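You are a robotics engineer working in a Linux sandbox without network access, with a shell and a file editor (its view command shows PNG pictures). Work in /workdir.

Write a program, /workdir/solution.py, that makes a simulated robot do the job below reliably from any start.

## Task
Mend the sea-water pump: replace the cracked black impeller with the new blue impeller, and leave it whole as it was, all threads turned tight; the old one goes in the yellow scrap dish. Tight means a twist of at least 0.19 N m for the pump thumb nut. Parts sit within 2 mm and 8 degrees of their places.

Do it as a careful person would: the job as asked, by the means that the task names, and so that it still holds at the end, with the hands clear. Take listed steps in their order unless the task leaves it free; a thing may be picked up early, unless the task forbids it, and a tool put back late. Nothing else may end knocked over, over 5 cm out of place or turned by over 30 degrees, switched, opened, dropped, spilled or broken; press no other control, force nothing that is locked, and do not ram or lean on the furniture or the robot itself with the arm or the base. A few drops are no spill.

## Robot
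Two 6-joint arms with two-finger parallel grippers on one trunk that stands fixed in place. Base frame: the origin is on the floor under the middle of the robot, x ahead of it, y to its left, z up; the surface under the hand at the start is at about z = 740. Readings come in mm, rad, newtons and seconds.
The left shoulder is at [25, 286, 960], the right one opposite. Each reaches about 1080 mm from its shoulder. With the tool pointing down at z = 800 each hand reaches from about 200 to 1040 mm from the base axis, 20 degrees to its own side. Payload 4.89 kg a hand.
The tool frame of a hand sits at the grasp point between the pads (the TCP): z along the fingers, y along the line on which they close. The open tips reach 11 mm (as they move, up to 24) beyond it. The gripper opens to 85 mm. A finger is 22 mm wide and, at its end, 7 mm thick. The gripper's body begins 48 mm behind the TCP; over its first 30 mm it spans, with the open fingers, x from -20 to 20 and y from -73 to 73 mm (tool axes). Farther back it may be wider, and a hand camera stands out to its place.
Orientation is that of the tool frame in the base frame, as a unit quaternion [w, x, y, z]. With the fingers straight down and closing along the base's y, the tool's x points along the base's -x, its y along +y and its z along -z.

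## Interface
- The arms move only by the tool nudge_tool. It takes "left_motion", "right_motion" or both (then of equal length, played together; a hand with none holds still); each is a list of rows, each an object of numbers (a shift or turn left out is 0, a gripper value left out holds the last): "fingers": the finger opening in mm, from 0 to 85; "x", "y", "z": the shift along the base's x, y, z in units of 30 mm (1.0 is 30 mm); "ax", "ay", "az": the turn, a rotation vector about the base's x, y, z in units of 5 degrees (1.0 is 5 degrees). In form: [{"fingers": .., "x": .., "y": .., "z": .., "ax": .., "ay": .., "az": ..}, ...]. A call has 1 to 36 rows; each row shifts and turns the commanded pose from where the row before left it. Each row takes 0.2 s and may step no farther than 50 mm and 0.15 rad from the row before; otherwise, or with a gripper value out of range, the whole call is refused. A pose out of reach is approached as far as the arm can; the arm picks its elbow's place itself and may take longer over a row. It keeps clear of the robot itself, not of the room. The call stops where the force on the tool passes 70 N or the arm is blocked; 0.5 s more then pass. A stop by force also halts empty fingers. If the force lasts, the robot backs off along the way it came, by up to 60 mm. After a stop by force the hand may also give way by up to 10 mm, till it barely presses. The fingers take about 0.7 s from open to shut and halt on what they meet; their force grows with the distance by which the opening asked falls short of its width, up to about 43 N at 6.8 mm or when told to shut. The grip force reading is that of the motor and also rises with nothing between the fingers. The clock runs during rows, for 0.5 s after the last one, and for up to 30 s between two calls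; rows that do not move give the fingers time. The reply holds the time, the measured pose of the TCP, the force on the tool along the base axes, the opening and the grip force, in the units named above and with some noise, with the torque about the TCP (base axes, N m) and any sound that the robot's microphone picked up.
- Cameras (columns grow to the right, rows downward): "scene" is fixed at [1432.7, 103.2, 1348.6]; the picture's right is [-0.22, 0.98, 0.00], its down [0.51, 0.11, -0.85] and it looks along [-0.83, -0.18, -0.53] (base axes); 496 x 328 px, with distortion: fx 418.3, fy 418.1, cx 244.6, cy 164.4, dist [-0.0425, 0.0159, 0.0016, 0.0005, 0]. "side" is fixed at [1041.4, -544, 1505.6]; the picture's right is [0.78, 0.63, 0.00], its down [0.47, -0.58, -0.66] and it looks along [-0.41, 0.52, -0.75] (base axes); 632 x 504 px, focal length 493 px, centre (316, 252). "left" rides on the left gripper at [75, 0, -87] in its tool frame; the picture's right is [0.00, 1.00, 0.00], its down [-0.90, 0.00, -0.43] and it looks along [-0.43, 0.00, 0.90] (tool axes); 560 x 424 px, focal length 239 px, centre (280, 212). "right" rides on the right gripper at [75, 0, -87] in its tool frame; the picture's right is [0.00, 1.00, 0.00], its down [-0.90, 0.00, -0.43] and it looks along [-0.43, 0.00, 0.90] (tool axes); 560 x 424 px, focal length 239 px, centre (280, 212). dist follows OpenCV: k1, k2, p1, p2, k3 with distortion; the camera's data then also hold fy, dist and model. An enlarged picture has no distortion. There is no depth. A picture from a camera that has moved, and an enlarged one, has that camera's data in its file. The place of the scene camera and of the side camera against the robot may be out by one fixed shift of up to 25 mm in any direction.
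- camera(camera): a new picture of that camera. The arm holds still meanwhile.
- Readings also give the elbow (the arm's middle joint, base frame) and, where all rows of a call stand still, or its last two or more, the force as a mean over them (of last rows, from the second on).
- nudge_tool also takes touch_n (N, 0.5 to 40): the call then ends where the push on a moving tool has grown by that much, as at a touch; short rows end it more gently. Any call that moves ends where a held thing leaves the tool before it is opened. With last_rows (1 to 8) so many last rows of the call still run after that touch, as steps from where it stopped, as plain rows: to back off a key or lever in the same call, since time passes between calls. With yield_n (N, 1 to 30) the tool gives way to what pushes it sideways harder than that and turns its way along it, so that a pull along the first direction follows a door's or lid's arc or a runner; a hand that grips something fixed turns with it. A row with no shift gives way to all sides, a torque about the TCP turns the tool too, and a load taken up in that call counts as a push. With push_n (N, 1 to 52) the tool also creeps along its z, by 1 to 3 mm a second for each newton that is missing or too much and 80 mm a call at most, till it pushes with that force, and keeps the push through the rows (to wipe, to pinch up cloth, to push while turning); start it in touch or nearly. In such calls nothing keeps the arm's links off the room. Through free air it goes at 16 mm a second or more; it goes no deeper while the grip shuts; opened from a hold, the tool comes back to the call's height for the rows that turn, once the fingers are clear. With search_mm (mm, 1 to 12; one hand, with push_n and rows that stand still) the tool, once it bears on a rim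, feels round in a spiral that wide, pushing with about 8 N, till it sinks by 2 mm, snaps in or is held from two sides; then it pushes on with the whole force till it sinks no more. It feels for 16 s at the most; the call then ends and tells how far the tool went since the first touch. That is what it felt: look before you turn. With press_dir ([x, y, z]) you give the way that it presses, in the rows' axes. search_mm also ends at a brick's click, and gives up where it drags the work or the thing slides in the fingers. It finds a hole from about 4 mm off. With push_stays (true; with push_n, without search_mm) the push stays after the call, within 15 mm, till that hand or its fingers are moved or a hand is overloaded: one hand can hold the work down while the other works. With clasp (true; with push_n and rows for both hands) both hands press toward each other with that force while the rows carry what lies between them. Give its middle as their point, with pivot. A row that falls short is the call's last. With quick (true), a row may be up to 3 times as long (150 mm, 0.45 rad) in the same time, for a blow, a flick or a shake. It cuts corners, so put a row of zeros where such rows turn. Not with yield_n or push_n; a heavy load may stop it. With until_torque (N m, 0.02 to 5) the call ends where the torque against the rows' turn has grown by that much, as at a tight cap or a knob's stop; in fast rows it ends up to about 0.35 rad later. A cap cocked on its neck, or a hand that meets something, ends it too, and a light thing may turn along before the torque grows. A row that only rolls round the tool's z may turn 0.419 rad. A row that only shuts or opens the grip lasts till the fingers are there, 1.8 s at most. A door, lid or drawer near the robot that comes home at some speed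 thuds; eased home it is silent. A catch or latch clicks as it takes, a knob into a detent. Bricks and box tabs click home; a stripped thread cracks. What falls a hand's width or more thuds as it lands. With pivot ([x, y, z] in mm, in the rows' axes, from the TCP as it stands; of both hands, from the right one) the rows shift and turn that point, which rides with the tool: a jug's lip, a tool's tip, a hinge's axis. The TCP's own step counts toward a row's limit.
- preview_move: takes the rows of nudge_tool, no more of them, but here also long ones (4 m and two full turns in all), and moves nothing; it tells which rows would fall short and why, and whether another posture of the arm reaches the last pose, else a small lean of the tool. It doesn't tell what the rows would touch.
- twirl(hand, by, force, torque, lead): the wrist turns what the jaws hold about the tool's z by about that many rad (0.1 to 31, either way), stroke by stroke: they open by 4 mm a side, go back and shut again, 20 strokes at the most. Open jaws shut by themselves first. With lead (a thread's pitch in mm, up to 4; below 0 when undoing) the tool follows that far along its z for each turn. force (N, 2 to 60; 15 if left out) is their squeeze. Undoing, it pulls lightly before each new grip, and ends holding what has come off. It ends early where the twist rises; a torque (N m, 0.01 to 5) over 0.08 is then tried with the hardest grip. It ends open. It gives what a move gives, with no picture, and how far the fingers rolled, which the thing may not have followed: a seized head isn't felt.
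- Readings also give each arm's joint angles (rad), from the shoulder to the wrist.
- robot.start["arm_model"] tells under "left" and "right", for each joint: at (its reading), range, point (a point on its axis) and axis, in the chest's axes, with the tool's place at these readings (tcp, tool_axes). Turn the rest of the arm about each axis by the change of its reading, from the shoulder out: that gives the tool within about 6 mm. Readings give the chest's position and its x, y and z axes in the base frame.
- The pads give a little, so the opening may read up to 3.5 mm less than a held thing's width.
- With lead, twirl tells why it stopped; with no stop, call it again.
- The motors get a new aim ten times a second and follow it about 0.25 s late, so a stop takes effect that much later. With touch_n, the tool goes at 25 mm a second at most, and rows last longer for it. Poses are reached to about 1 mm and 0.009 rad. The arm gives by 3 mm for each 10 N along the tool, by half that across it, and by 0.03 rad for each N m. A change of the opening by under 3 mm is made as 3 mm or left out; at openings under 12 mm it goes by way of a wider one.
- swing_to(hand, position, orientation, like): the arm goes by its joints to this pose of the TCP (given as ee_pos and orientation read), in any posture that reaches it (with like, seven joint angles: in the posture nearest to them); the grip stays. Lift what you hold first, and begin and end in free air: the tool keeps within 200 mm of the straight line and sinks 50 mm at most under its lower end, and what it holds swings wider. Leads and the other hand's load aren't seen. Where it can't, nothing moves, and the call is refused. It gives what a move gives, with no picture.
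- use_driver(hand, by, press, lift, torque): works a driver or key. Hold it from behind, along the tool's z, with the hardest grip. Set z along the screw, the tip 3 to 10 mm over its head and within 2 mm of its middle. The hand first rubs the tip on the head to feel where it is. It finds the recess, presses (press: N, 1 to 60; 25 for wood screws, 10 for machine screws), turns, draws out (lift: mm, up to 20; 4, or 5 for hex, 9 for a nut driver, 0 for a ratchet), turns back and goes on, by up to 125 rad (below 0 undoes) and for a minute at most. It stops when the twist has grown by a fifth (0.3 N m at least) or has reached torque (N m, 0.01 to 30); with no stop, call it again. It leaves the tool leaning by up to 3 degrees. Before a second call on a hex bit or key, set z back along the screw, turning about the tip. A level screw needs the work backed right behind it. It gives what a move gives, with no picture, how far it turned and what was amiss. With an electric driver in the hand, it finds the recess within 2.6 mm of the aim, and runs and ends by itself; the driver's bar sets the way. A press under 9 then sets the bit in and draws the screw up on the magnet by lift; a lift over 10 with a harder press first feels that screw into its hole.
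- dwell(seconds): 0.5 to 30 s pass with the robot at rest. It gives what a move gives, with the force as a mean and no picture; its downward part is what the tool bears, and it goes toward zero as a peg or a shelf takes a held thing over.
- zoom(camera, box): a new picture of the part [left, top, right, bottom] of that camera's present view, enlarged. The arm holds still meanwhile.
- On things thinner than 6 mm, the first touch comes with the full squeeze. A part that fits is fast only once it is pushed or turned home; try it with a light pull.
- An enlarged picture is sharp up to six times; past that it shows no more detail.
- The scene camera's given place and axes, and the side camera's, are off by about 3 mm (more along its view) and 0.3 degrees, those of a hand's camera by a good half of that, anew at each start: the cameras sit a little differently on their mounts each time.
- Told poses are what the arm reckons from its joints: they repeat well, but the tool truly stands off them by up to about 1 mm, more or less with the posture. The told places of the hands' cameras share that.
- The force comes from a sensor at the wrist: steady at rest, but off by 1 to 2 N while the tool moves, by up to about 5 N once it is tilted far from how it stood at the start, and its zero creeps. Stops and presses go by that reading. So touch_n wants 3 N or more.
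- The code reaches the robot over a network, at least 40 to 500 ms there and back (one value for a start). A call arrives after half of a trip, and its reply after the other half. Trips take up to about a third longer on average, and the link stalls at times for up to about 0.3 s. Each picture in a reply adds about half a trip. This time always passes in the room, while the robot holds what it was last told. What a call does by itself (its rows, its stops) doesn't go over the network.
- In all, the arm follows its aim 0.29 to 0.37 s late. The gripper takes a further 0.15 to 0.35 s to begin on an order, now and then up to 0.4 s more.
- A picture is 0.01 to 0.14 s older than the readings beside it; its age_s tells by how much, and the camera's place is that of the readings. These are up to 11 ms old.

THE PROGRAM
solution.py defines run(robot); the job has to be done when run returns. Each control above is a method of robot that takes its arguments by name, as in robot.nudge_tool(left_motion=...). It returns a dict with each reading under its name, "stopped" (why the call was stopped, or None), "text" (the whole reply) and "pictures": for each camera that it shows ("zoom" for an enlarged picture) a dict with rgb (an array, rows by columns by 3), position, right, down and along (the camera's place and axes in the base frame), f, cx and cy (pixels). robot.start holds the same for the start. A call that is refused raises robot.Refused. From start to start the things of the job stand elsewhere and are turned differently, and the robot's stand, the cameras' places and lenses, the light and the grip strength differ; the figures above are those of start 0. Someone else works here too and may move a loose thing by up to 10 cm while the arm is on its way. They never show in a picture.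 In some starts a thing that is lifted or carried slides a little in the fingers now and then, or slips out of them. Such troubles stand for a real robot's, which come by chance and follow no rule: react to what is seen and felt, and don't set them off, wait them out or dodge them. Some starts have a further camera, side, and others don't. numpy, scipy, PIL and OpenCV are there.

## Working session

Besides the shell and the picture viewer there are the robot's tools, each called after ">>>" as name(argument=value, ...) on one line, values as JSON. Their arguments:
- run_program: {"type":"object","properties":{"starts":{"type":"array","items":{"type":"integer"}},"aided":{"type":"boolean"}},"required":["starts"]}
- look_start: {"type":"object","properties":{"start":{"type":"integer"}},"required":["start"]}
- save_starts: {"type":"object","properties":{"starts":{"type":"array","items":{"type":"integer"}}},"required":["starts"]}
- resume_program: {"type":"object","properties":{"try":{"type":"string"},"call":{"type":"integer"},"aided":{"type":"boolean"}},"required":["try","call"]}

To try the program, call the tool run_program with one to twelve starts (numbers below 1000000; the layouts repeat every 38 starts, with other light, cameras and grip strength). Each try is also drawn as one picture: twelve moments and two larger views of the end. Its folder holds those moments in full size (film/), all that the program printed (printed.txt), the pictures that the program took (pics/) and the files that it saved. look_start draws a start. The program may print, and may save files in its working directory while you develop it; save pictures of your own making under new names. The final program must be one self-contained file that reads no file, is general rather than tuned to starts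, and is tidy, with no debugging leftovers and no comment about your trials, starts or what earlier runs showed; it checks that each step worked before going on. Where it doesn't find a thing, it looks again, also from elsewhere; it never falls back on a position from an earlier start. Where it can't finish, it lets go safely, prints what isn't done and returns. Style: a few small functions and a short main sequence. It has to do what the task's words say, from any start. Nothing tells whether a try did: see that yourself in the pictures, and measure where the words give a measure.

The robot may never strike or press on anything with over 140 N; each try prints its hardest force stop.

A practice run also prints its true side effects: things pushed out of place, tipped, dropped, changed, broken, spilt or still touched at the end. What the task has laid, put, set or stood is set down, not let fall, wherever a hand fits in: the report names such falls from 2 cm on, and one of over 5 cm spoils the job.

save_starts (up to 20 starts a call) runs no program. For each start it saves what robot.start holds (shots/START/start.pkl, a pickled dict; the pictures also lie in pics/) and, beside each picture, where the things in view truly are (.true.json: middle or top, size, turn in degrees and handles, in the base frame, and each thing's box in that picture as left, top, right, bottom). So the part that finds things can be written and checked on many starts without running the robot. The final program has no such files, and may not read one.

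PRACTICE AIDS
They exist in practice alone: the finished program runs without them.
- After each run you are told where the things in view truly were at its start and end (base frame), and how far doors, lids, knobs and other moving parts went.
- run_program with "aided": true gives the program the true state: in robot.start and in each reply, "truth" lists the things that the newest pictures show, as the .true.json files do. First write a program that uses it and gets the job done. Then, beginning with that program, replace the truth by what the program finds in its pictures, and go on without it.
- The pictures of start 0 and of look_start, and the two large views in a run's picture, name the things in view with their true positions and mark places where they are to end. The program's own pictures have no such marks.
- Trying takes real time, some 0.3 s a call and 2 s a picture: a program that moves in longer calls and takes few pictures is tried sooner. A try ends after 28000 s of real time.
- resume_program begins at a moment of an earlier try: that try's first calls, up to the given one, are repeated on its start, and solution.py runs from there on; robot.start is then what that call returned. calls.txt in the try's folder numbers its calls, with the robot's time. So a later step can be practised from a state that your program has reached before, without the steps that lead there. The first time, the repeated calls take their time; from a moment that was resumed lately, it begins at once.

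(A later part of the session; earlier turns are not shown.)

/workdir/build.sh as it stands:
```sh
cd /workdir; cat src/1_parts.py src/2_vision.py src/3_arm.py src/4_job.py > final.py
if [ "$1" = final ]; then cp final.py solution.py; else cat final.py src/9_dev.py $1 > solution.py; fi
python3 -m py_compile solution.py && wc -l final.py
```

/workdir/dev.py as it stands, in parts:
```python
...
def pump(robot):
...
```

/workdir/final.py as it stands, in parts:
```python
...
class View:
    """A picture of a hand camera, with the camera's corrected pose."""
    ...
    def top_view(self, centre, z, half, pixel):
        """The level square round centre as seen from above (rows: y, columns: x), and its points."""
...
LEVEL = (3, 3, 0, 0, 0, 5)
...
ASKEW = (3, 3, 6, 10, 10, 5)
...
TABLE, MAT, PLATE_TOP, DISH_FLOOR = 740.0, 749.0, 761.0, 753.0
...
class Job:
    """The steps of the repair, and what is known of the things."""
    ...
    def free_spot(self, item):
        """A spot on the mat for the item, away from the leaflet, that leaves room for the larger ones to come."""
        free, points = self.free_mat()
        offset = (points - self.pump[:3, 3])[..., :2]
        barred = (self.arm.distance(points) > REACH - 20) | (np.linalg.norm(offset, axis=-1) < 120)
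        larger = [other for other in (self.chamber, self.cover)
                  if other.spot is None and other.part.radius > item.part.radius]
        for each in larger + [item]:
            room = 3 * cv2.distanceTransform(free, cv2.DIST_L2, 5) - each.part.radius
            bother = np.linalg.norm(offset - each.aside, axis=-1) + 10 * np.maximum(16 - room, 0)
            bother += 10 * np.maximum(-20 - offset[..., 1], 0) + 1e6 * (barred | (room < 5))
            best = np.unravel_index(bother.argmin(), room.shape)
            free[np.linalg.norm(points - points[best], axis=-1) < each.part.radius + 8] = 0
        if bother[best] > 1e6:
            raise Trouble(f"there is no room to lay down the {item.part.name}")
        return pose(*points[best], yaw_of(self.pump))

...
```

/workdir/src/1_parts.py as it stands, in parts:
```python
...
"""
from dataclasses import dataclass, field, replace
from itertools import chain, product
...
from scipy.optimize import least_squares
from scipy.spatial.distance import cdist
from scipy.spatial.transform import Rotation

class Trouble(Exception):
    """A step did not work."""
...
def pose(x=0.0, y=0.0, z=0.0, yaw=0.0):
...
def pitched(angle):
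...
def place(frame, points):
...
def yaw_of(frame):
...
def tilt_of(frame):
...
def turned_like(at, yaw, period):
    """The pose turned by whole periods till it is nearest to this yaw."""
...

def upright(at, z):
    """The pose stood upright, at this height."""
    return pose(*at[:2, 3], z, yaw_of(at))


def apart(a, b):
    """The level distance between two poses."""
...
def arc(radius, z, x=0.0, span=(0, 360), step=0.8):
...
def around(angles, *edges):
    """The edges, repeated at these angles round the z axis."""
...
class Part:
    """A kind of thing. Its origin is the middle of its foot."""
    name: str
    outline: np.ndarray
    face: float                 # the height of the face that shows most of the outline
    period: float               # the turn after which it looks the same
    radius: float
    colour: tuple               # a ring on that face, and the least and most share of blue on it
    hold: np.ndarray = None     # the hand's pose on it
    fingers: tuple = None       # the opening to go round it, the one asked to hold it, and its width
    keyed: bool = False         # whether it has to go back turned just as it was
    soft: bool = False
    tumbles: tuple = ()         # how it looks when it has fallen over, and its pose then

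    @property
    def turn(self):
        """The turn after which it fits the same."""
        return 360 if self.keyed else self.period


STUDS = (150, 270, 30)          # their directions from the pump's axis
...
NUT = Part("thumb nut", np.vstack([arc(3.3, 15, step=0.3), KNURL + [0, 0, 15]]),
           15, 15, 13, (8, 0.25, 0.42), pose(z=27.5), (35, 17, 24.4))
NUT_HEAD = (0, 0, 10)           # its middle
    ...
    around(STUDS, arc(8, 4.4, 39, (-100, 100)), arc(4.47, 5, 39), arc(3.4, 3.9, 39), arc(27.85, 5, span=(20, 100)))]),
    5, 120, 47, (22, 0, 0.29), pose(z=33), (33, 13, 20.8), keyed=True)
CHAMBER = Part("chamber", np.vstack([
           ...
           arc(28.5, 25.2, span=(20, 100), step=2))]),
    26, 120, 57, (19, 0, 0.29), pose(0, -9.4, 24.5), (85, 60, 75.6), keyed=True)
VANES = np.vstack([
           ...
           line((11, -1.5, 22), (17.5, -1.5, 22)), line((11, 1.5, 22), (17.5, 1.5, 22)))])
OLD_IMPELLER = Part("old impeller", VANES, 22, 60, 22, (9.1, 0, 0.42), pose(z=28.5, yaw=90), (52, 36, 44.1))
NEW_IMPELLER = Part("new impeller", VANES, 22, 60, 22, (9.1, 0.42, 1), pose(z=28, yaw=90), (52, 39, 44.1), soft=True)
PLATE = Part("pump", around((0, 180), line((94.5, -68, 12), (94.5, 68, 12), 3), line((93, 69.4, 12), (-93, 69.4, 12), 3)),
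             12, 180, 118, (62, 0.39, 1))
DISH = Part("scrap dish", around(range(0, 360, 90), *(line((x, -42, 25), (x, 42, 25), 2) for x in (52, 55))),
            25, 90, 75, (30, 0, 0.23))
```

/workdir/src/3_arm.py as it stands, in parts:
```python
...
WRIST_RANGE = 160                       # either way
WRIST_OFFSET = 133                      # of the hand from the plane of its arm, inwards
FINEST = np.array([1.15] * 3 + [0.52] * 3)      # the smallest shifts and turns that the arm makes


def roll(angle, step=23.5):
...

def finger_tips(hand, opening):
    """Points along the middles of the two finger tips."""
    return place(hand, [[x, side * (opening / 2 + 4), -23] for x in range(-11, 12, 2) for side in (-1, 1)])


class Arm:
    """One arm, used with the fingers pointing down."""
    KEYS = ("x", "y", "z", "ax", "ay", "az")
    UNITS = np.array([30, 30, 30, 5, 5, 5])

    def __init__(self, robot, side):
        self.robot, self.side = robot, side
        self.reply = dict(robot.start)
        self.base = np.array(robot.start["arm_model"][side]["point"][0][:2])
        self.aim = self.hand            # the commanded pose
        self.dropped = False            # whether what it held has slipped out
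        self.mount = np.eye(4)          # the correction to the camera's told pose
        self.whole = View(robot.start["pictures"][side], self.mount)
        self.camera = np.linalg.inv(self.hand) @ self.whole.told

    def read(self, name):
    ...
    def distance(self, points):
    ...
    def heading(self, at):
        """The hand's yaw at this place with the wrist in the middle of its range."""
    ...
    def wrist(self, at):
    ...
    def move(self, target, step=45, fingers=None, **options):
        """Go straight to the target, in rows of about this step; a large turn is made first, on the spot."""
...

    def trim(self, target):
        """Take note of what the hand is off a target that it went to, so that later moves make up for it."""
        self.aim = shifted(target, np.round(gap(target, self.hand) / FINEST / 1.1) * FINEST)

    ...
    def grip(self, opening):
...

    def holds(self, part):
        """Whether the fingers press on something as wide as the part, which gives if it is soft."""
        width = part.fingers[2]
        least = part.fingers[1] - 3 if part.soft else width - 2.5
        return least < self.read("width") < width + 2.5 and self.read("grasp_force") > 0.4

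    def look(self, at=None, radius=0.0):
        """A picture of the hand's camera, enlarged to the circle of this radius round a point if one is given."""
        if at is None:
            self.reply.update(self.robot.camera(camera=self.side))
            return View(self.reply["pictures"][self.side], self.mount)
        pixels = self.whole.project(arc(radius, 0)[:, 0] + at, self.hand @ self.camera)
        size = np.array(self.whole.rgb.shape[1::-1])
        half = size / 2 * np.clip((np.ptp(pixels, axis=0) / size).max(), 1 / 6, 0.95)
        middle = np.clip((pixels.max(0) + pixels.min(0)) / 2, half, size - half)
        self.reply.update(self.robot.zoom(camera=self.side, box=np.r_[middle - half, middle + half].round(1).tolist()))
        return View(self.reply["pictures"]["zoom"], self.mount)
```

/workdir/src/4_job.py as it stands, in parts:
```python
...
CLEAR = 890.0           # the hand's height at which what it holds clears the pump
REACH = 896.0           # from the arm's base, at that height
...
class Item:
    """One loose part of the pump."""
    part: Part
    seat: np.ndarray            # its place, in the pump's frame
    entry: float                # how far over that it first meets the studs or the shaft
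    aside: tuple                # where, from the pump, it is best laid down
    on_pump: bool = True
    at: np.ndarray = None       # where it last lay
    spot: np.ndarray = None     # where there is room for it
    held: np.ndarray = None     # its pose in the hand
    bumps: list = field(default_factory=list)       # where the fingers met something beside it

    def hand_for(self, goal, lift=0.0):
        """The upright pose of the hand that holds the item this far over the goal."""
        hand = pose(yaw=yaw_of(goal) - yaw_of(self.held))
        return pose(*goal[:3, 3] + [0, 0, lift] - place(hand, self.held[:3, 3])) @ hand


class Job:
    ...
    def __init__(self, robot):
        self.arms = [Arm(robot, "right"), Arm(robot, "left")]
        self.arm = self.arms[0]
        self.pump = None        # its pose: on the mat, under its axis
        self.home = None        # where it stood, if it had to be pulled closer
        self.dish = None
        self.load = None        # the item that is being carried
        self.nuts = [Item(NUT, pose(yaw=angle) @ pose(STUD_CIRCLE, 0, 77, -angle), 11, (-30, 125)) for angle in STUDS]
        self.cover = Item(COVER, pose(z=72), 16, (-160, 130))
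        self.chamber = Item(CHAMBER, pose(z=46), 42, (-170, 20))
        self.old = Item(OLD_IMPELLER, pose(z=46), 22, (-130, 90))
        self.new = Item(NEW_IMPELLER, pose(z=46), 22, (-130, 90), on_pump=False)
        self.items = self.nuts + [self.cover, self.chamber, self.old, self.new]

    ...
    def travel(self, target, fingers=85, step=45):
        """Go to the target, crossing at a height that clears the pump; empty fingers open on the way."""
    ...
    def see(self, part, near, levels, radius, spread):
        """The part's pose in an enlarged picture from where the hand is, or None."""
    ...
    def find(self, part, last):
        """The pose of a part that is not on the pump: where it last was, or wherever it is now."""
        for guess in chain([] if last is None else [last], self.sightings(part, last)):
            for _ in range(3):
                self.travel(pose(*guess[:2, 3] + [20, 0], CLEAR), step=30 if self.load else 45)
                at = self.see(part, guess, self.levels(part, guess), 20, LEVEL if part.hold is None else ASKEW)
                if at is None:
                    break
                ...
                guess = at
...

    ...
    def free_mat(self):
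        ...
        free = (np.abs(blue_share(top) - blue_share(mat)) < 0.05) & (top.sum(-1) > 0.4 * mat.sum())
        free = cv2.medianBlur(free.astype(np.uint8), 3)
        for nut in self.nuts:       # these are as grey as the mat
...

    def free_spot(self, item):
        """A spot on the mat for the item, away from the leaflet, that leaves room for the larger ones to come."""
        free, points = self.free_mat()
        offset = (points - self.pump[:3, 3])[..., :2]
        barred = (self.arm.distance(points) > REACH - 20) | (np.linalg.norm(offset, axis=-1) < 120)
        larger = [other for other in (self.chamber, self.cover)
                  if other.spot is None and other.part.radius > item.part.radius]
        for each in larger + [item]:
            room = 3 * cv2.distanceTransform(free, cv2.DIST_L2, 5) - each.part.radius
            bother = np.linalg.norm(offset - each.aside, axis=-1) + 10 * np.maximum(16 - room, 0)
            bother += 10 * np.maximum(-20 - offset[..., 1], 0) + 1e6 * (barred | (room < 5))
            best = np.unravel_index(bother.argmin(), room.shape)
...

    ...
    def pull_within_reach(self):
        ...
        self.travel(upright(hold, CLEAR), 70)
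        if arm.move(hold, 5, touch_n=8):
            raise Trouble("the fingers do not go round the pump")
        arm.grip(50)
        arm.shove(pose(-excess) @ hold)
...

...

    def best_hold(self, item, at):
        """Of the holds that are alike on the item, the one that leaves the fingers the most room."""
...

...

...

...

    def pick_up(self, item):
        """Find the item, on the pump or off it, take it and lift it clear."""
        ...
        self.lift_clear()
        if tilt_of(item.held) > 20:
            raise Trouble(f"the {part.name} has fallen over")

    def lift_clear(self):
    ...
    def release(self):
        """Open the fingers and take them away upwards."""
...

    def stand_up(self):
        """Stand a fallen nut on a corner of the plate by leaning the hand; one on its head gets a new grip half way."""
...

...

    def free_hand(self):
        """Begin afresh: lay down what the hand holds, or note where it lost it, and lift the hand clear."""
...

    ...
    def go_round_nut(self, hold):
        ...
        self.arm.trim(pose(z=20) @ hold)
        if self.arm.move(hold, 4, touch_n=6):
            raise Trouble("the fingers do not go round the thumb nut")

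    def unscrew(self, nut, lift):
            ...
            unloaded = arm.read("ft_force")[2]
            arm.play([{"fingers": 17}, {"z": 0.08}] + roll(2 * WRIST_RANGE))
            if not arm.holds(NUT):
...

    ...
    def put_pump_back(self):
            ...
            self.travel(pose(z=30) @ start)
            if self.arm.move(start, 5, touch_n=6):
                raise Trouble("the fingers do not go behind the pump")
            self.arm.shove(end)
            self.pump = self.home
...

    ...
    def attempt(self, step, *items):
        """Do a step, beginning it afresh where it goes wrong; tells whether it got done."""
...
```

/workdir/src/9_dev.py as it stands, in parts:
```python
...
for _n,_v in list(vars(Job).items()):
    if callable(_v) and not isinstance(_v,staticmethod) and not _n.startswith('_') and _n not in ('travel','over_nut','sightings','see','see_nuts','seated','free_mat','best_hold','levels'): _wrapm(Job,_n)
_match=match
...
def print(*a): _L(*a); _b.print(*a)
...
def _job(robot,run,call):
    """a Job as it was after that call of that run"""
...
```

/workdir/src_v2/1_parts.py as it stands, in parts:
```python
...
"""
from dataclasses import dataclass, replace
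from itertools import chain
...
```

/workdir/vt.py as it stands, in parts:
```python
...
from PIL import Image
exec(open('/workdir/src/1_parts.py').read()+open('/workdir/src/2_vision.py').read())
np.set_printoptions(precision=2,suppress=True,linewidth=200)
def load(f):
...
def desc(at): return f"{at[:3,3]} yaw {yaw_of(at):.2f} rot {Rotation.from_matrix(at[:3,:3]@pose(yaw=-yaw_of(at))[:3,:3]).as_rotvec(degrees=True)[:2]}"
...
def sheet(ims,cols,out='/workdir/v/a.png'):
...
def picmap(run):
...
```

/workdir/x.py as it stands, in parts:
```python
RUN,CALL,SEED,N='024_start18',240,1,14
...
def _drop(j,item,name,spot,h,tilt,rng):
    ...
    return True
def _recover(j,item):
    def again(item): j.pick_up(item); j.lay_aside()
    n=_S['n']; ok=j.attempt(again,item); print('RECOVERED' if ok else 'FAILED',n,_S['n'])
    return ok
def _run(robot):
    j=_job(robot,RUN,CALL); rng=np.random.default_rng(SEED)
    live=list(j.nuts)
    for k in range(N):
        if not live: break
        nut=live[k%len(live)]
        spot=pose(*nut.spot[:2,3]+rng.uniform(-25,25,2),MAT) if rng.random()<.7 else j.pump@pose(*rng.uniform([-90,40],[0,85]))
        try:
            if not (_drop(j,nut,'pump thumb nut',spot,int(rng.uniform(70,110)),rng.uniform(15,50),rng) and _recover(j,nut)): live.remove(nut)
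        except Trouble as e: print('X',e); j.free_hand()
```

View /workdir/v/a.png

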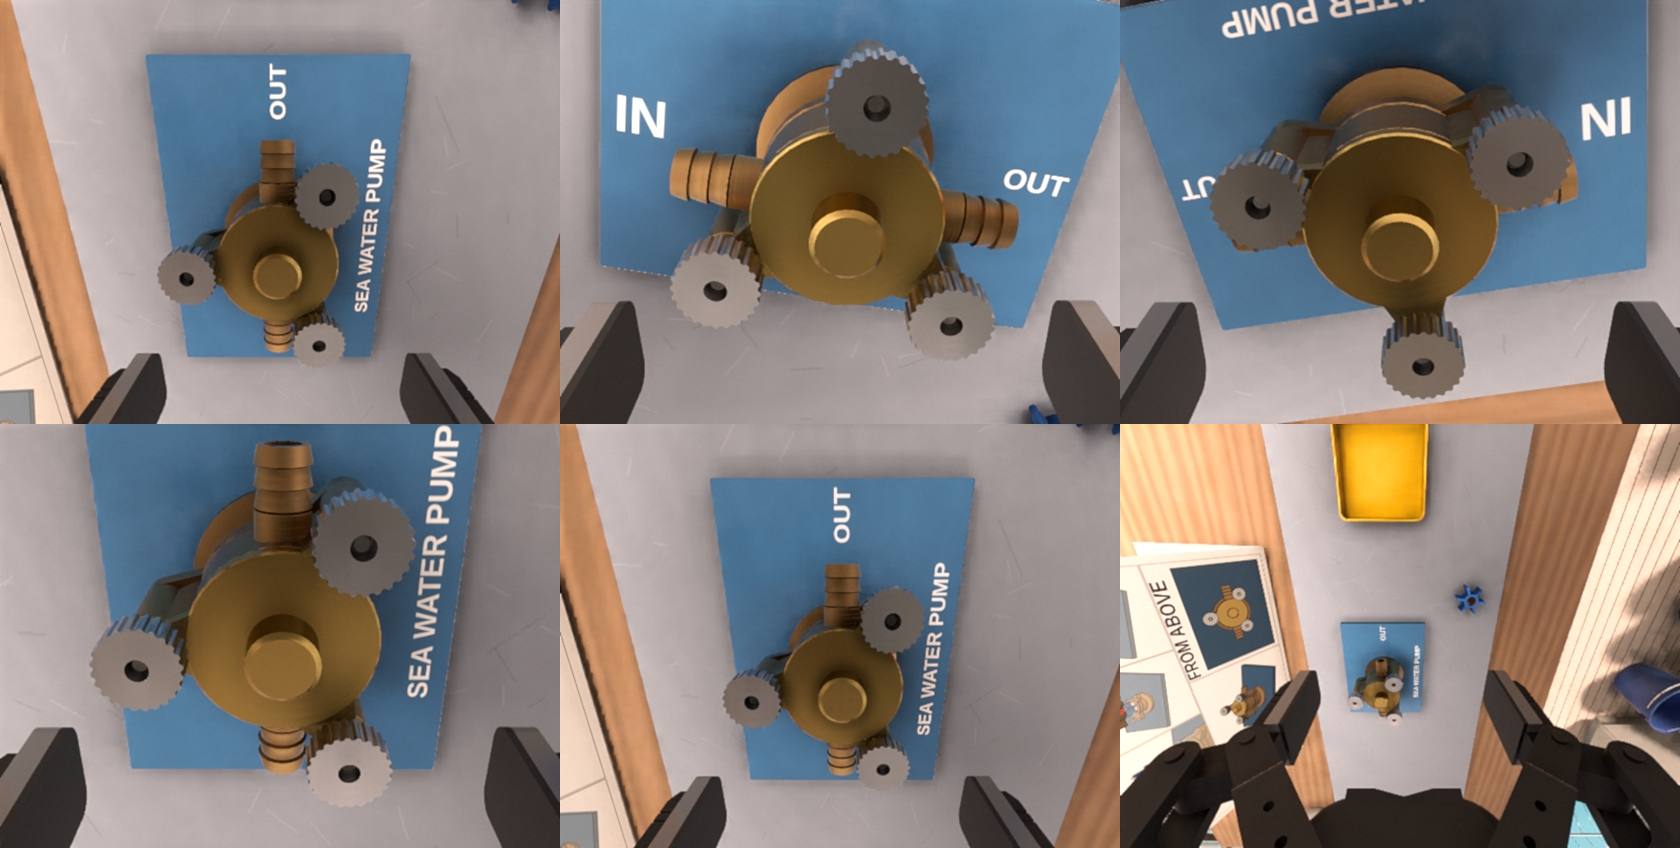

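```bash
cd /workdir && cp -r src src_v4 && python3 - <<'E'
def sub(p,pairs):
    s=open(p).read()
    for a,b in pairs:
        assert s.count(a)==1,(p,a,s.count(a))
        s=s.replace(a,b)
    open(p,'w').write(s)
def between(p,a,b):
    s=open(p).read(); i=s.index(a); return s[i:s.index(b,i)]

sub('src/1_parts.py',[
('from scipy.spatial.distance import cdist\n',''),
('''    hold: np.ndarray = None     # the hand's pose on it
''','''    holds: list = None          # the hand's poses on it
'''),
('''15, 15, 13, (8, 0.25, 0.42), pose(z=27.5), (35, 17, 24.4))''','''15, 15, 13, (8, 0.25, 0.42), turned(pose(z=27.5), 15), (35, 12, 24.4))'''),
('''(22, 0, 0.29), pose(z=33), (33''','''(22, 0, 0.29), turned(pose(z=33), 30), (33'''),
('''(19, 0, 0.29), pose(0, -9.4, 24.5), (85''','''(19, 0, 0.29), [pose(0, -9.4, 24.5, yaw) for yaw in (0, 180)], (85'''),
('''pose(z=28.5, yaw=90), (52''','''turned(pose(z=28.5, yaw=90), 60), (52'''),
('''pose(z=28, yaw=90), (52''','''turned(pose(z=28, yaw=90), 60), (52'''),
('''def upright(at, z):''','''def turned(at, period):
    """The pose at each of these turns round its z axis."""
    return [at @ pose(yaw=yaw) for yaw in range(0, 360, period)]


def upright(at, z):'''),
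('''DISH = Part(''','''BULK = np.vstack([arc(37, 16), arc(29, 77), around(STUDS, arc(12.5, 92, 39)), around((0, 180), arc(9, 68, 46))])
DISH = Part('''),
])

p='src/3_arm.py'
sub(p,[
(between(p,'def finger_tips','class Arm'),'''def clearance(hand, opening, points):
    """How far the nearest of the points is from the gripper, which widens upwards."""
    x, y, z = place(np.linalg.inv(hand), points).T
    half_x = np.interp(z, (10, 20, 70, 75), (11, 20, 20, 100))
    half_y = np.interp(z, (12, 20, 60), (8 + opening / 2, 25 + opening / 2, 63 + opening / 8))
    return np.max([abs(x) - half_x, abs(y) - half_y, -23 - z], 0).min()


def righting(held):
    """The lean of the hand that brings what it holds nearest to upright."""
    return pitched(np.clip(np.degrees(np.arctan2(-held[0, 2], held[2, 2])), -LEAN, 65))


'''),
('''WRIST_OFFSET = 133                      # of the hand from the plane of its arm, inwards
''','''WRIST_OFFSET = 133                      # of the hand from the plane of its arm, inwards
WRIST = (0, 0, 242)                     # in the hand's frame
LEAN = 18                               # how far the hand may lean towards its camera
'''),
('''        self.mount = np.eye(4)          #''','''        self.bumps = []                 # where the finger tips were when they met something
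        self.mount = np.eye(4)          #'''),
('''    def trim(self, target):''','''    def creep(self, target):
        """Go slowly to a target close to things, without touching any."""
        if self.move(target, 5, touch_n=6):
            self.bumps += [place(self.hand, [0, side * (self.read("width") / 2 + 4), -23]) for side in (-1, 1)]
            raise Trouble("something is in the way of the fingers")

    def trim(self, target):'''),
(between(p,'    def holds(self','    def look('),'''    def holds(self, part):
        """Whether the fingers press on something that may be the part, which gives if it is soft."""
        _, asked, width = part.fingers
        return asked + (-3 if part.soft else 2) < self.read("width") < width + 2.5 and self.read("grasp_force") > 0.4

'''),
])

p='src/4_job.py'
sub(p,[
('''    bumps: list = field(default_factory=list)       # where the fingers met something beside it
''',''),
('LEVEL if part.hold is None else ASKEW','ASKEW if part.holds else LEVEL'),
('''            bother = np.linalg.norm(offset - each.aside, axis=-1) + 10 * np.maximum(16 - room, 0)
''','''            bother = np.linalg.norm(offset - each.aside, axis=-1) + np.interp(room, (0, 16, each.wish), (250, 90, 0))
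'''.replace('each.wish','76 - each.part.radius')),
('''        if arm.move(hold, 5, touch_n=8):
            raise Trouble("the fingers do not go round the pump")
''','''        arm.creep(hold)
'''),
(between(p,'    def best_hold','    def pick_up'),'''    def obstacles(self, item):
        """Points on the things that the hand has to keep clear of when it takes the item."""
        things = [(other.part.outline, other.at) for other in self.items if other is not item and not other.on_pump]
        things += [(PLATE.outline, self.pump), (DISH.outline, self.dish), (BULK, None if item.on_pump else self.pump)]
        return np.vstack([place(at, edges[:, 0]) for edges, at in things if at is not None] + self.arm.bumps)

    def best_hold(self, item, at):
        """The hold on the item that leaves the hand room, and from which a fallen nut can be stood up."""
        part, arm, obstacles = item.part, self.arm, self.obstacles(item)
        holds = [at @ hold for hold in part.holds]
        if part is NUT:
            depth = 17.5 if tilt_of(at) < 120 else 21.5
            holds = [head @ pitched(lean) @ pose(-lean / 6, 0, depth)
                     for head in turned(pose(*place(at, NUT_HEAD)), 5) for lean in (0, -LEAN, LEAN)]

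        def bother(hold):
            held = np.linalg.inv(hold) @ at
            return (np.interp(clearance(hold, part.fingers[0], obstacles), (-30, 0, 3, 12), (150, 25, 2, 0))
                    + max(arm.distance(place(hold, WRIST)) - REACH - 10, 0)
                    + tilt_of(righting(held) @ held) / 4 + tilt_of(hold) / 6 + abs(yaw_of(hold)) / 100)

        return min((hold for hold in holds if abs(arm.wrist(hold)) < 168), key=bother)

    def grasp(self, item, at):
        """Close the fingers on the item where it lies."""
        part, arm, hold = item.part, self.arm, self.best_hold(item, at)
        above = hold @ pose(z=30)
        self.travel(upright(above, CLEAR), part.fingers[0])
        arm.creep(above)
        arm.trim(above)
        if not item.on_pump and tilt_of(at) < 0.1:
            now = self.see(part, at, [at[2, 3]], 4, LEVEL)
            if now is None or apart(now, at) > 2:
                raise Trouble(f"the {part.name} has moved")
        arm.creep(hold)
        arm.grip(part.fingers[1])
        at = turned_like(at, yaw_of(hold) - yaw_of(part.holds[0]), part.turn)
        item.held = np.linalg.inv(arm.hand) @ at
        item.held[1, 3] = (np.linalg.inv(hold) @ at)[1, 3]      # the fingers centre it

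'''),
('''        if tilt_of(item.held) > 20:
            raise Trouble(f"the {part.name} has fallen over")
''','''        if tilt_of(item.held) > 10:
            raise Trouble(f"the {part.name} is not upright in the fingers")
'''),
(between(p,'    def stand_up','    def free_hand'),'''    def stand_up(self, goal):
        """Lay down a nut that is held askew, leaning the hand sideways to stand it up as far as that goes."""
        arm, item = self.arm, self.load
        goal = pose(*goal[:3, 3], arm.heading(goal) + 105)
        hand = goal @ righting(item.held) @ pose(*-place(item.held, NUT_HEAD))
        self.travel(pose(z=90) @ goal, step=30)
        arm.move(pose(z=40) @ hand)
        arm.move(pose(z=5) @ hand, 2, touch_n=4)
        item.at = goal
        self.release()

    def lay_aside(self):
        item = self.load
        if item.spot is None:
            item.spot = self.free_spot(item)
        (self.stand_up if tilt_of(item.held) > 10 else self.set_down)(item.spot)

'''),
('''        if self.arm.move(hold, 4, touch_n=6):
            raise Trouble("the fingers do not go round the thumb nut")
''','''        self.arm.creep(hold)
'''),
('''[{"fingers": 17}, {"z": 0.08}]''','''[{"fingers": NUT.fingers[1]}, {"z": 0.08}]'''),
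('''            if self.arm.move(start, 5, touch_n=6):
                raise Trouble("the fingers do not go behind the pump")
''','''            self.arm.creep(start)
'''),
])
sub('src/1_parts.py',[('dataclass, field, replace','dataclass, replace')])
sub('src/9_dev.py',[("'best_hold','levels')","'levels','obstacles')")])
E
grep -n "product" src/*.py; sh build.sh
```

```text
src/1_parts.py:9:from itertools import chain, product
986 final.py
```

```bash
cd /workdir && cat > ed.py <<'E'
def sub(p,pairs):
    s=open(p).read()
    for a,b in pairs:
        assert s.count(a)==1,(p,a,s.count(a))
        s=s.replace(a,b)
    open(p,'w').write(s)
def between(p,a,b):
    s=open(p).read(); i=s.index(a); return s[i:s.index(b,i)]
P1,P2,P3,P4,P9=(f'/workdir/src/{n}.py' for n in('1_parts','2_vision','3_arm','4_job','9_dev'))
E
python3 - <<'E'
from ed import *
sub(P1,[('chain, product','chain')])
sub(P4,[(between(P4,'            bother = np.linalg.norm(offset','            best = np.unravel'),
'''            bother = np.linalg.norm(offset - each.aside, axis=-1) + 10 * np.maximum(-20 - offset[..., 1], 0)
            bother += 10 * np.maximum(16 - room, 0) + 2 * np.maximum(66 - each.part.radius - room, 0)
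            bother += 1e6 * (barred | (room < 5))
'''),
('''        arm, item = self.arm, self.load
        goal = pose(*goal[:3, 3], arm.heading(goal) + 105)
        hand = goal @ righting(item.held) @ pose''','''        arm, item, lean = self.arm, self.load, righting(self.load.held)
        goal = pose(*goal[:3, 3], arm.heading(goal) + (105 if lean[0, 2] > 0 else -75))
        hand = goal @ lean @ pose'''),
])
E
sh build.sh; cat > h7.py <<'E'
import pickle,glob,time
from PIL import Image
exec(open('vt.py').read()); exec(open('final.py').read())
class R: pass
ims=[]
for n in (15,17,18,20,21,22,23,24,25,26,28,29):
    run=f'024_start{n}'; r=R(); r.start=pickle.load(open(f'shots/{n}/start.pkl','rb')); j=Job(r)
    sts=sorted(int(f.split('_')[-1][:-4]) for f in glob.glob(f'runs/{run}/state_*.pkl'))
    s=pickle.load(open(f'runs/{run}/state_{sts[2]}.pkl','rb'))
    j.arm=[a for a in j.arms if a.side==s['side']][0]; j.pump=s['pump']
    pm=picmap(run); c=min(c for c in pm if c>sts[2] and 'zoom' not in pm[c])
    v=View(load(pm[c]),s['mount']); j.travel=lambda *a,**k:None; j.arm.look=lambda:v
    top,pts=v.top_view(j.pump[:2,3],MAT,360,1.5); im=np.nan_to_num(top).astype(np.uint8).copy()
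    extra=[]; fm=j.free_mat
    def free_mat():
        free,points=fm()
        for p,rad in extra: free[np.linalg.norm(points-p,axis=-1)<rad]=0
        return free,points
    j.free_mat=free_mat
    out=[]
    for it in j.nuts+[j.cover,j.chamber]:
        it.spot=j.free_spot(it); it.at=it.spot; it.on_pump=False; o=(it.spot-j.pump)[:2,3]; out.append(o.round().astype(int).tolist())
        if it.part is not NUT: extra.append((it.spot[:3,3],it.part.radius-10))
        cv2.circle(im,tuple(((o+360)/1.5).astype(int).tolist()),int(it.part.radius/1.5),(255,0,0),1)
    print(n,s['side'],j.pump[:2,3],out); ims.append(im[130:400,0:400])
    t=time.time(); h=j.best_hold(j.nuts[0],j.nuts[0].at); 
print(time.time()-t,desc(h))
sheet(ims,4)
E
python3 h7.py
```

```text
987 final.py
15 left [830.48   6.08] [[18, 129], [-15, 159], [-18, 123], [-96, 129], [-162, 21]]
17 right [794.24 -94.04] [[12, 129], [-21, 159], [-24, 123], [-102, 129], [-168, 21]]
18 right [795.46 -95.24] [[-30, 129], [-78, 108], [18, 120], [-237, 129], [-168, 21]]
20 left [829.67   7.15] [[24, 129], [-9, 156], [-12, 120], [-90, 129], [-162, 27]]
21 right [794.08 -95.51] [[-30, 129], [-90, 120], [18, 120], [-237, 129], [-168, 21]]
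22 right [795.09 -44.89] [[-30, 129], [-90, 120], [-66, 159], [-237, 129], [-168, 21]]
23 right [794.67 -95.64] [[-30, 129], [18, 120], [-66, 102], [-237, 129], [-168, 21]]
24 left [794.22   4.57] [[-15, 129], [60, 132], [-48, 159], [-129, 129], [-162, -18]]
25 right [793.76 -93.86] [[12, 126], [-18, 159], [-21, 120], [-99, 129], [-168, 21]]
26 right [795.2  -44.66] [[-30, 129], [-96, 123], [-66, 159], [-243, 126], [-168, 21]]
28 left [795.49   4.32] [[12, 126], [-18, 159], [84, 129], [-99, 129], [-168, 21]]
29 right [795.75 -94.52] [[12, 126], [-18, 159], [-21, 120], [-99, 129], [-168, 21]]
0.048358917236328125 [807.75  31.48 776.5 ] yaw -5.00 rot [0. 0.]
```

View /workdir/v/a.png

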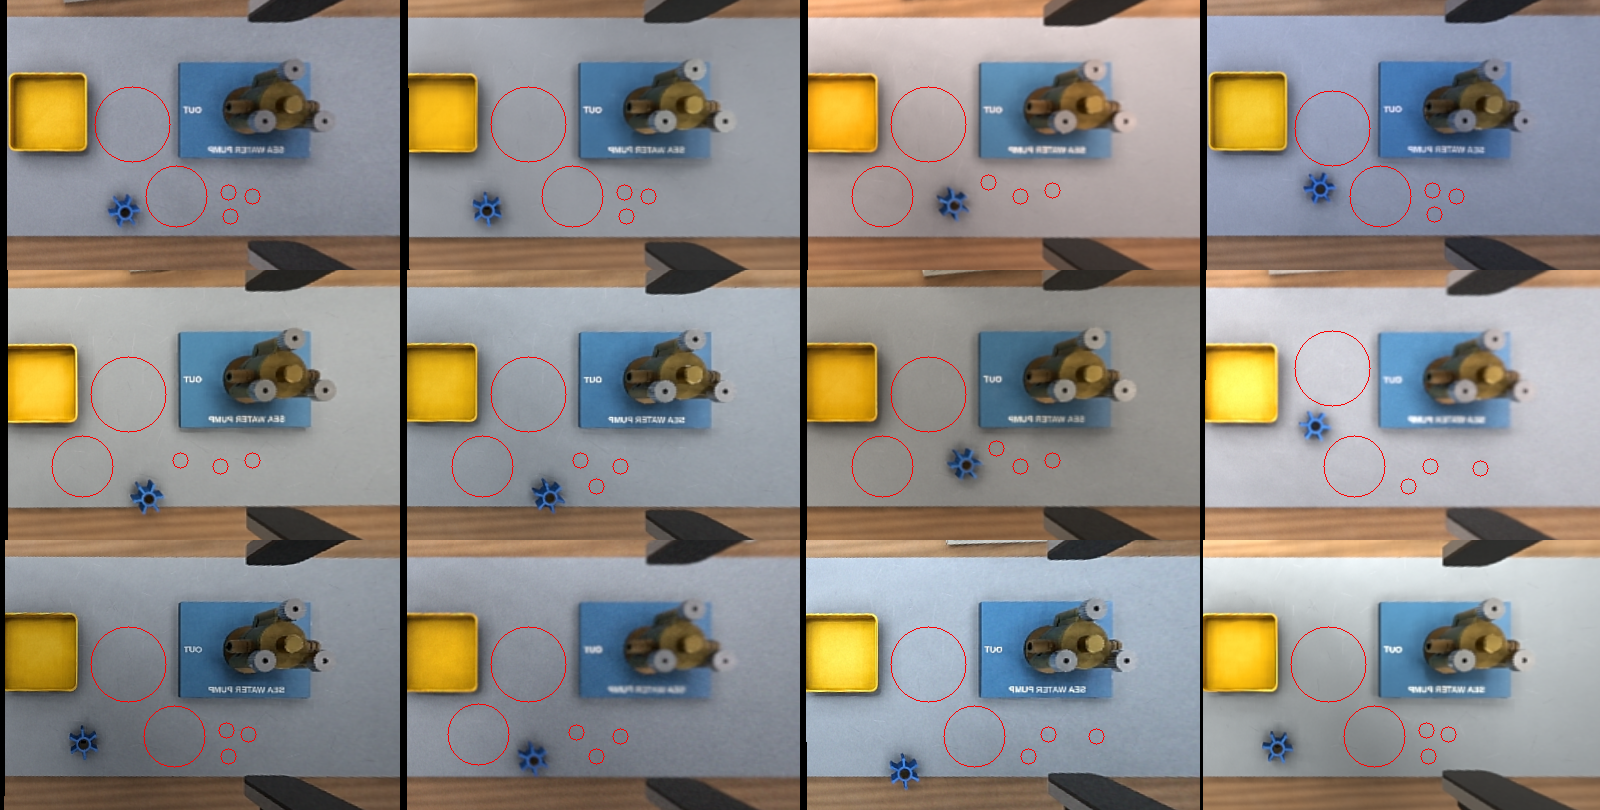

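```bash
cd /workdir && python3 - <<'E'
from ed import *
sub(P4,[(between(P4,'            bother = np.linalg.norm(offset','            best = np.unravel'),
'''            bother = np.linalg.norm(offset - each.aside, axis=-1) + 10 * np.maximum(16 - room, 0)
            bother += 10 * np.maximum(-20 - offset[..., 1], 0) + 1e6 * (barred | (room < 5))
            if each.part is NUT:        # it bounces if it slips
                bother += 2 * abs(offset[..., 1] - each.aside[1]) + 4 * np.maximum(70 - to_nuts, 0)
'''),
('''        free, points = self.free_mat()
        offset =''','''        free, points = self.free_mat()
        to_nuts = np.min([np.linalg.norm(points - nut.at[:3, 3], axis=-1) for nut in self.nuts
                          if nut.at is not None and not nut.on_pump] + [np.full(free.shape, np.inf)], axis=0)
        free[to_nuts < NUT.radius] = 0      # they are as grey as the mat
        offset ='''),
(between(P4,'        free = cv2.medianBlur','    def free_spot'),'''        return cv2.medianBlur(free.astype(np.uint8), 3), points

'''),
('(-30, 125)) for angle','(-30, 129)) for angle'),('16, (-160, 130))','16, (-270, 130))')
])
E
sh build.sh; python3 h7.py
```

```text
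987 final.py
15 left [830.48   6.08] [[-30, 129], [-102, 129], [42, 129], [-270, 129], [-162, 21]]
17 right [794.24 -94.04] [[-24, 129], [18, 120], [-189, 120], [-108, 132], [-168, 21]]
18 right [795.46 -95.24] [[-30, 129], [-96, 102], [15, 126], [-270, 129], [-168, 21]]
20 left [829.67   7.15] [[-30, 129], [-102, 129], [42, 129], [-270, 126], [-162, 27]]
21 right [794.08 -95.51] [[-30, 129], [-102, 129], [-174, 129], [-270, 129], [-168, 21]]
22 right [795.09 -44.89] [[-30, 129], [-102, 129], [-174, 129], [-270, 129], [-168, 21]]
23 right [794.67 -95.64] [[-30, 129], [-168, 129], [18, 123], [-270, 129], [-168, 21]]
24 left [794.22   4.57] [[-30, 129], [-102, 129], [42, 129], [-270, 129], [-162, -18]]
25 right [793.76 -93.86] [[-15, 129], [-183, 129], [-285, 129], [-99, 129], [-168, 21]]
26 right [795.2  -44.66] [[-30, 129], [-102, 129], [-186, 117], [-270, 129], [-168, 21]]
28 left [795.49   4.32] [[-30, 129], [-102, 129], [42, 129], [-273, 129], [-168, 21]]
29 right [795.75 -94.52] [[-15, 129], [-183, 129], [-294, 129], [-99, 129], [-168, 21]]
0.05044722557067871 [780.75  34.48 776.5 ] yaw 0.00 rot [0. 0.]
```

View /workdir/v/a.png

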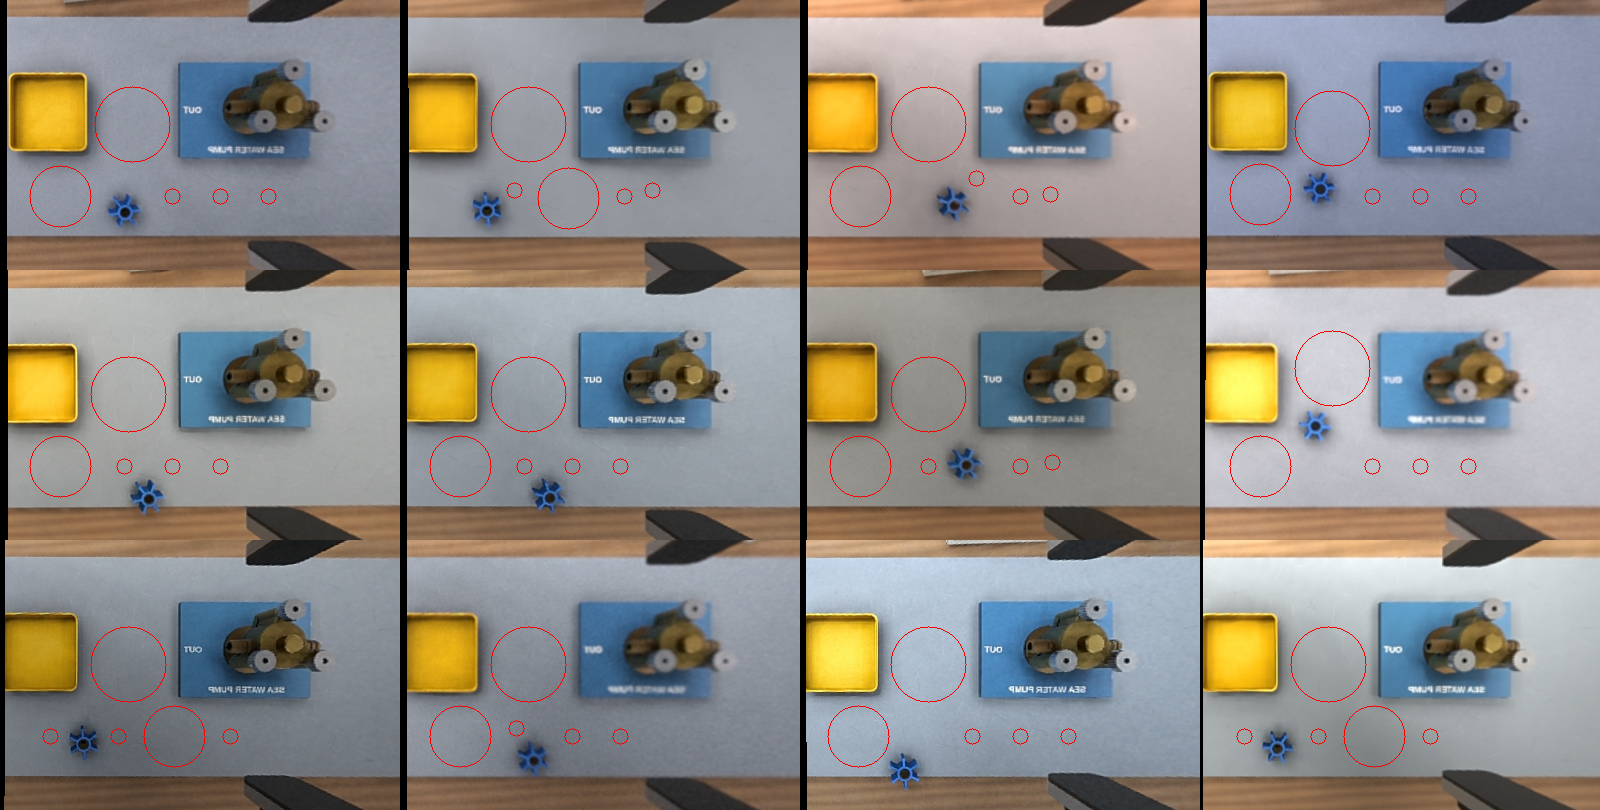

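```bash
cd /workdir && python3 - <<'E'
from ed import *
s=open('x4.py').read(); i=s.index('def _recover')
s=s[:i]+'''def _recover(j,item):
    def again(item): j.pick_up(item); j.lay_aside()
    n=_S['n']; ok=j.attempt(again,item); print('RECOVERED' if ok else 'FAILED',n,_S['n'])
    return ok
def _run(robot):
    j=_job(robot,RUN,CALL); rng=np.random.default_rng(SEED)
    live=[n for n in j.nuts if not n.on_pump]
    def spread(n): n.spot=j.free_spot(n); j.pick_up(n); j.lay_aside()
    for n in live[1:]: j.attempt(spread,n)
    for k in range(N):
        if not live: break
        nut=live[k%len(live)]; u=rng.random()
        if u<MIX[0]: spot,h=pose(*nut.spot[:2,3]+rng.uniform(-10,10,2),MAT),rng.uniform(60,110)
        elif u<MIX[1]: spot,h=j.pump@pose(*rng.uniform([-90,40],[0,85])),rng.uniform(100,110)
        else: spot,h=j.pump@nut.seat@pose(*rng.uniform(-4,4,2)),rng.uniform(25,37)
        try:
            if not (_drop(j,nut,'pump thumb nut',spot,int(h),rng.uniform(8,35) if u<MIX[1] else rng.uniform(0,15),rng) and _recover(j,nut)): live.remove(nut)
        except Trouble as e: print('X',e); j.free_hand()
'''
open('x4.py','w').write(s)
E
(echo "RUN,CALL,SEED,N,MIX='024_start18',240,2,20,(.6,.75)"; cat x4.py) > x.py; sh build.sh x.py
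```

```text
987 final.py
```

>>> resume_program(try="024_start18", call=240, aided=true)

```text
start 18: the program ran to its end; ended at 2952 s after 1336 calls; force stops 0; side effects: none; picture: runs/028_start18/film.png
truly, at the start (base frame, mm): new blue impeller middle [659.0, 41.0, 760.0], turned 81.0 degrees; pump chamber middle [795.0, -104.0, 808.0], turned 180.0 degrees; pump cover middle [795.0, -104.0, 830.0], turned 180.0 degrees; pump thumb nut middle [795.0, -134.0, 833.0], turned 180.0 degrees; pump thumb nut middle [829.0, -76.0, 833.0], turned 180.0 degrees; pump thumb nut middle [761.0, -76.0, 833.0], turned 180.0 degrees; yellow scrap dish inside top [495.0, -90.0, 753.0], turned 180.0 degrees; pump leaflet middle [791.0, -372.0, 873.0], turned 178.0 degrees; yellow scrap dish middle [495.0, -90.0, 761.0], turned 180.0 degrees
truly, at the end (base frame, mm): 
truly, parts that move: blue mailer left front ear turns from 90 (shut) to 0 (open) degrees: -0 at the start, -0 to -0 on the way, -0 at the end; blue mailer front wall turns from 90 (shut) to 0 (open) degrees: 0 at the start, 0 to 0 on the way, 0 at the end; blue mailer right front ear turns from 90 (shut) to 0 (open) degrees: -0 at the start, -0 to -0 on the way, -0 at the end
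 33, 756, 0), (769, 42, 759, 37)]
Trouble: the thumb nut is not upright in the fingers.
RECOVERED 477 505
DROP pump thumb nut 65 13 [662.  26.] [(661, 70, 756, 180), (712, 33, 756, 0), (765, 31, 756, 0)]
Trouble: the thumb nut is not upright in the fingers.
Trouble: the thumb nut is not upright in the fingers.
RECOVERED 520 567
DROP pump thumb nut 31 9 [831. -77.] [(657, 32, 756, 0), (849, 26, 759, 37), (765, 31, 756, 0)]
RECOVERED 582 619
DROP pump thumb nut 101 21 [773.  33.] [(772, 45, 756, 0), (849, 26, 759, 37), (712, 33, 756, 0)]
RECOVERED 664 680
DROP pump thumb nut 61 27 [652.  25.] [(765, 30, 756, 0), (849, 26, 759, 37), (660, 6, 759, 37)]
Trouble: the thumb nut is not upright in the fingers.
RECOVERED 711 743
DROP pump thumb nut 36 9 [832. -77.] [(843, -49, 768, 180), (849, 26, 759, 37), (657, 34, 756, 0)]
Trouble: the thumb nut is not upright in the fingers.
Trouble: the thumb nut is not upright in the fingers.
RECOVERED 778 830
Trouble: the thumb nut is not upright in the fingers.
DROP pump thumb nut 90 11 [759.  24.] [(711, 34, 756, 0), (791, -9, 756, 180), (657, 34, 756, 0)]
Trouble: the thumb nut is not upright in the fingers.
Trouble: the thumb nut is not in the fingers.
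Trouble: a part slipped out of the fingers.
Trouble: the thumb nut is not in the fingers.
Trouble: the thumb nut is not upright in the fingers.
RECOVERED 862 938
DROP pump thumb nut 30 9 [ 793. -135.] []
RECOVERED 953 992
DROP pump thumb nut 31 14 [830. -75.] []
Trouble: the thumb nut is not upright in the fingers.
Trouble: the thumb nut is not upright in the fingers.
Trouble: a part slipped out of the fingers.
Trouble: the thumb nut is not upright in the fingers.
RECOVERED 1007 1084
DROP pump thumb nut 102 33 [756. -53.] []
RECOVERED 1125 1144
DROP pump thumb nut 65 10 [648.  40.] []
Trouble: the thumb nut is not upright in the fingers.
Trouble: the thumb nut is not upright in the fingers.
RECOVERED 1165 1211
DROP pump thumb nut 79 18 [708.  24.] []
RECOVERED 1254 1270
DROP pump thumb nut 75 25 [760.  30.] []
RECOVERED 1305 1321
DROP pump thumb nut 27 8 [ 799. -138.] []
RECOVERED 1336 1367
DROP pump thumb nut 105 31 [711.  37.] []
Trouble: the thumb nut is not upright in the fingers.
RECOVERED 1396 1428
DROP pump thumb nut 64 15 [775.  33.] []
Trouble: the thumb nut is not upright in the fingers.
Trouble: a part slipped out of the fingers.
Trouble: the thumb nut is not upright in the fingers.
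RECOVERED 1461 1519
DROP pump thumb nut 87 29 [664.  40.] []
RECOVERED 1560 1576
```

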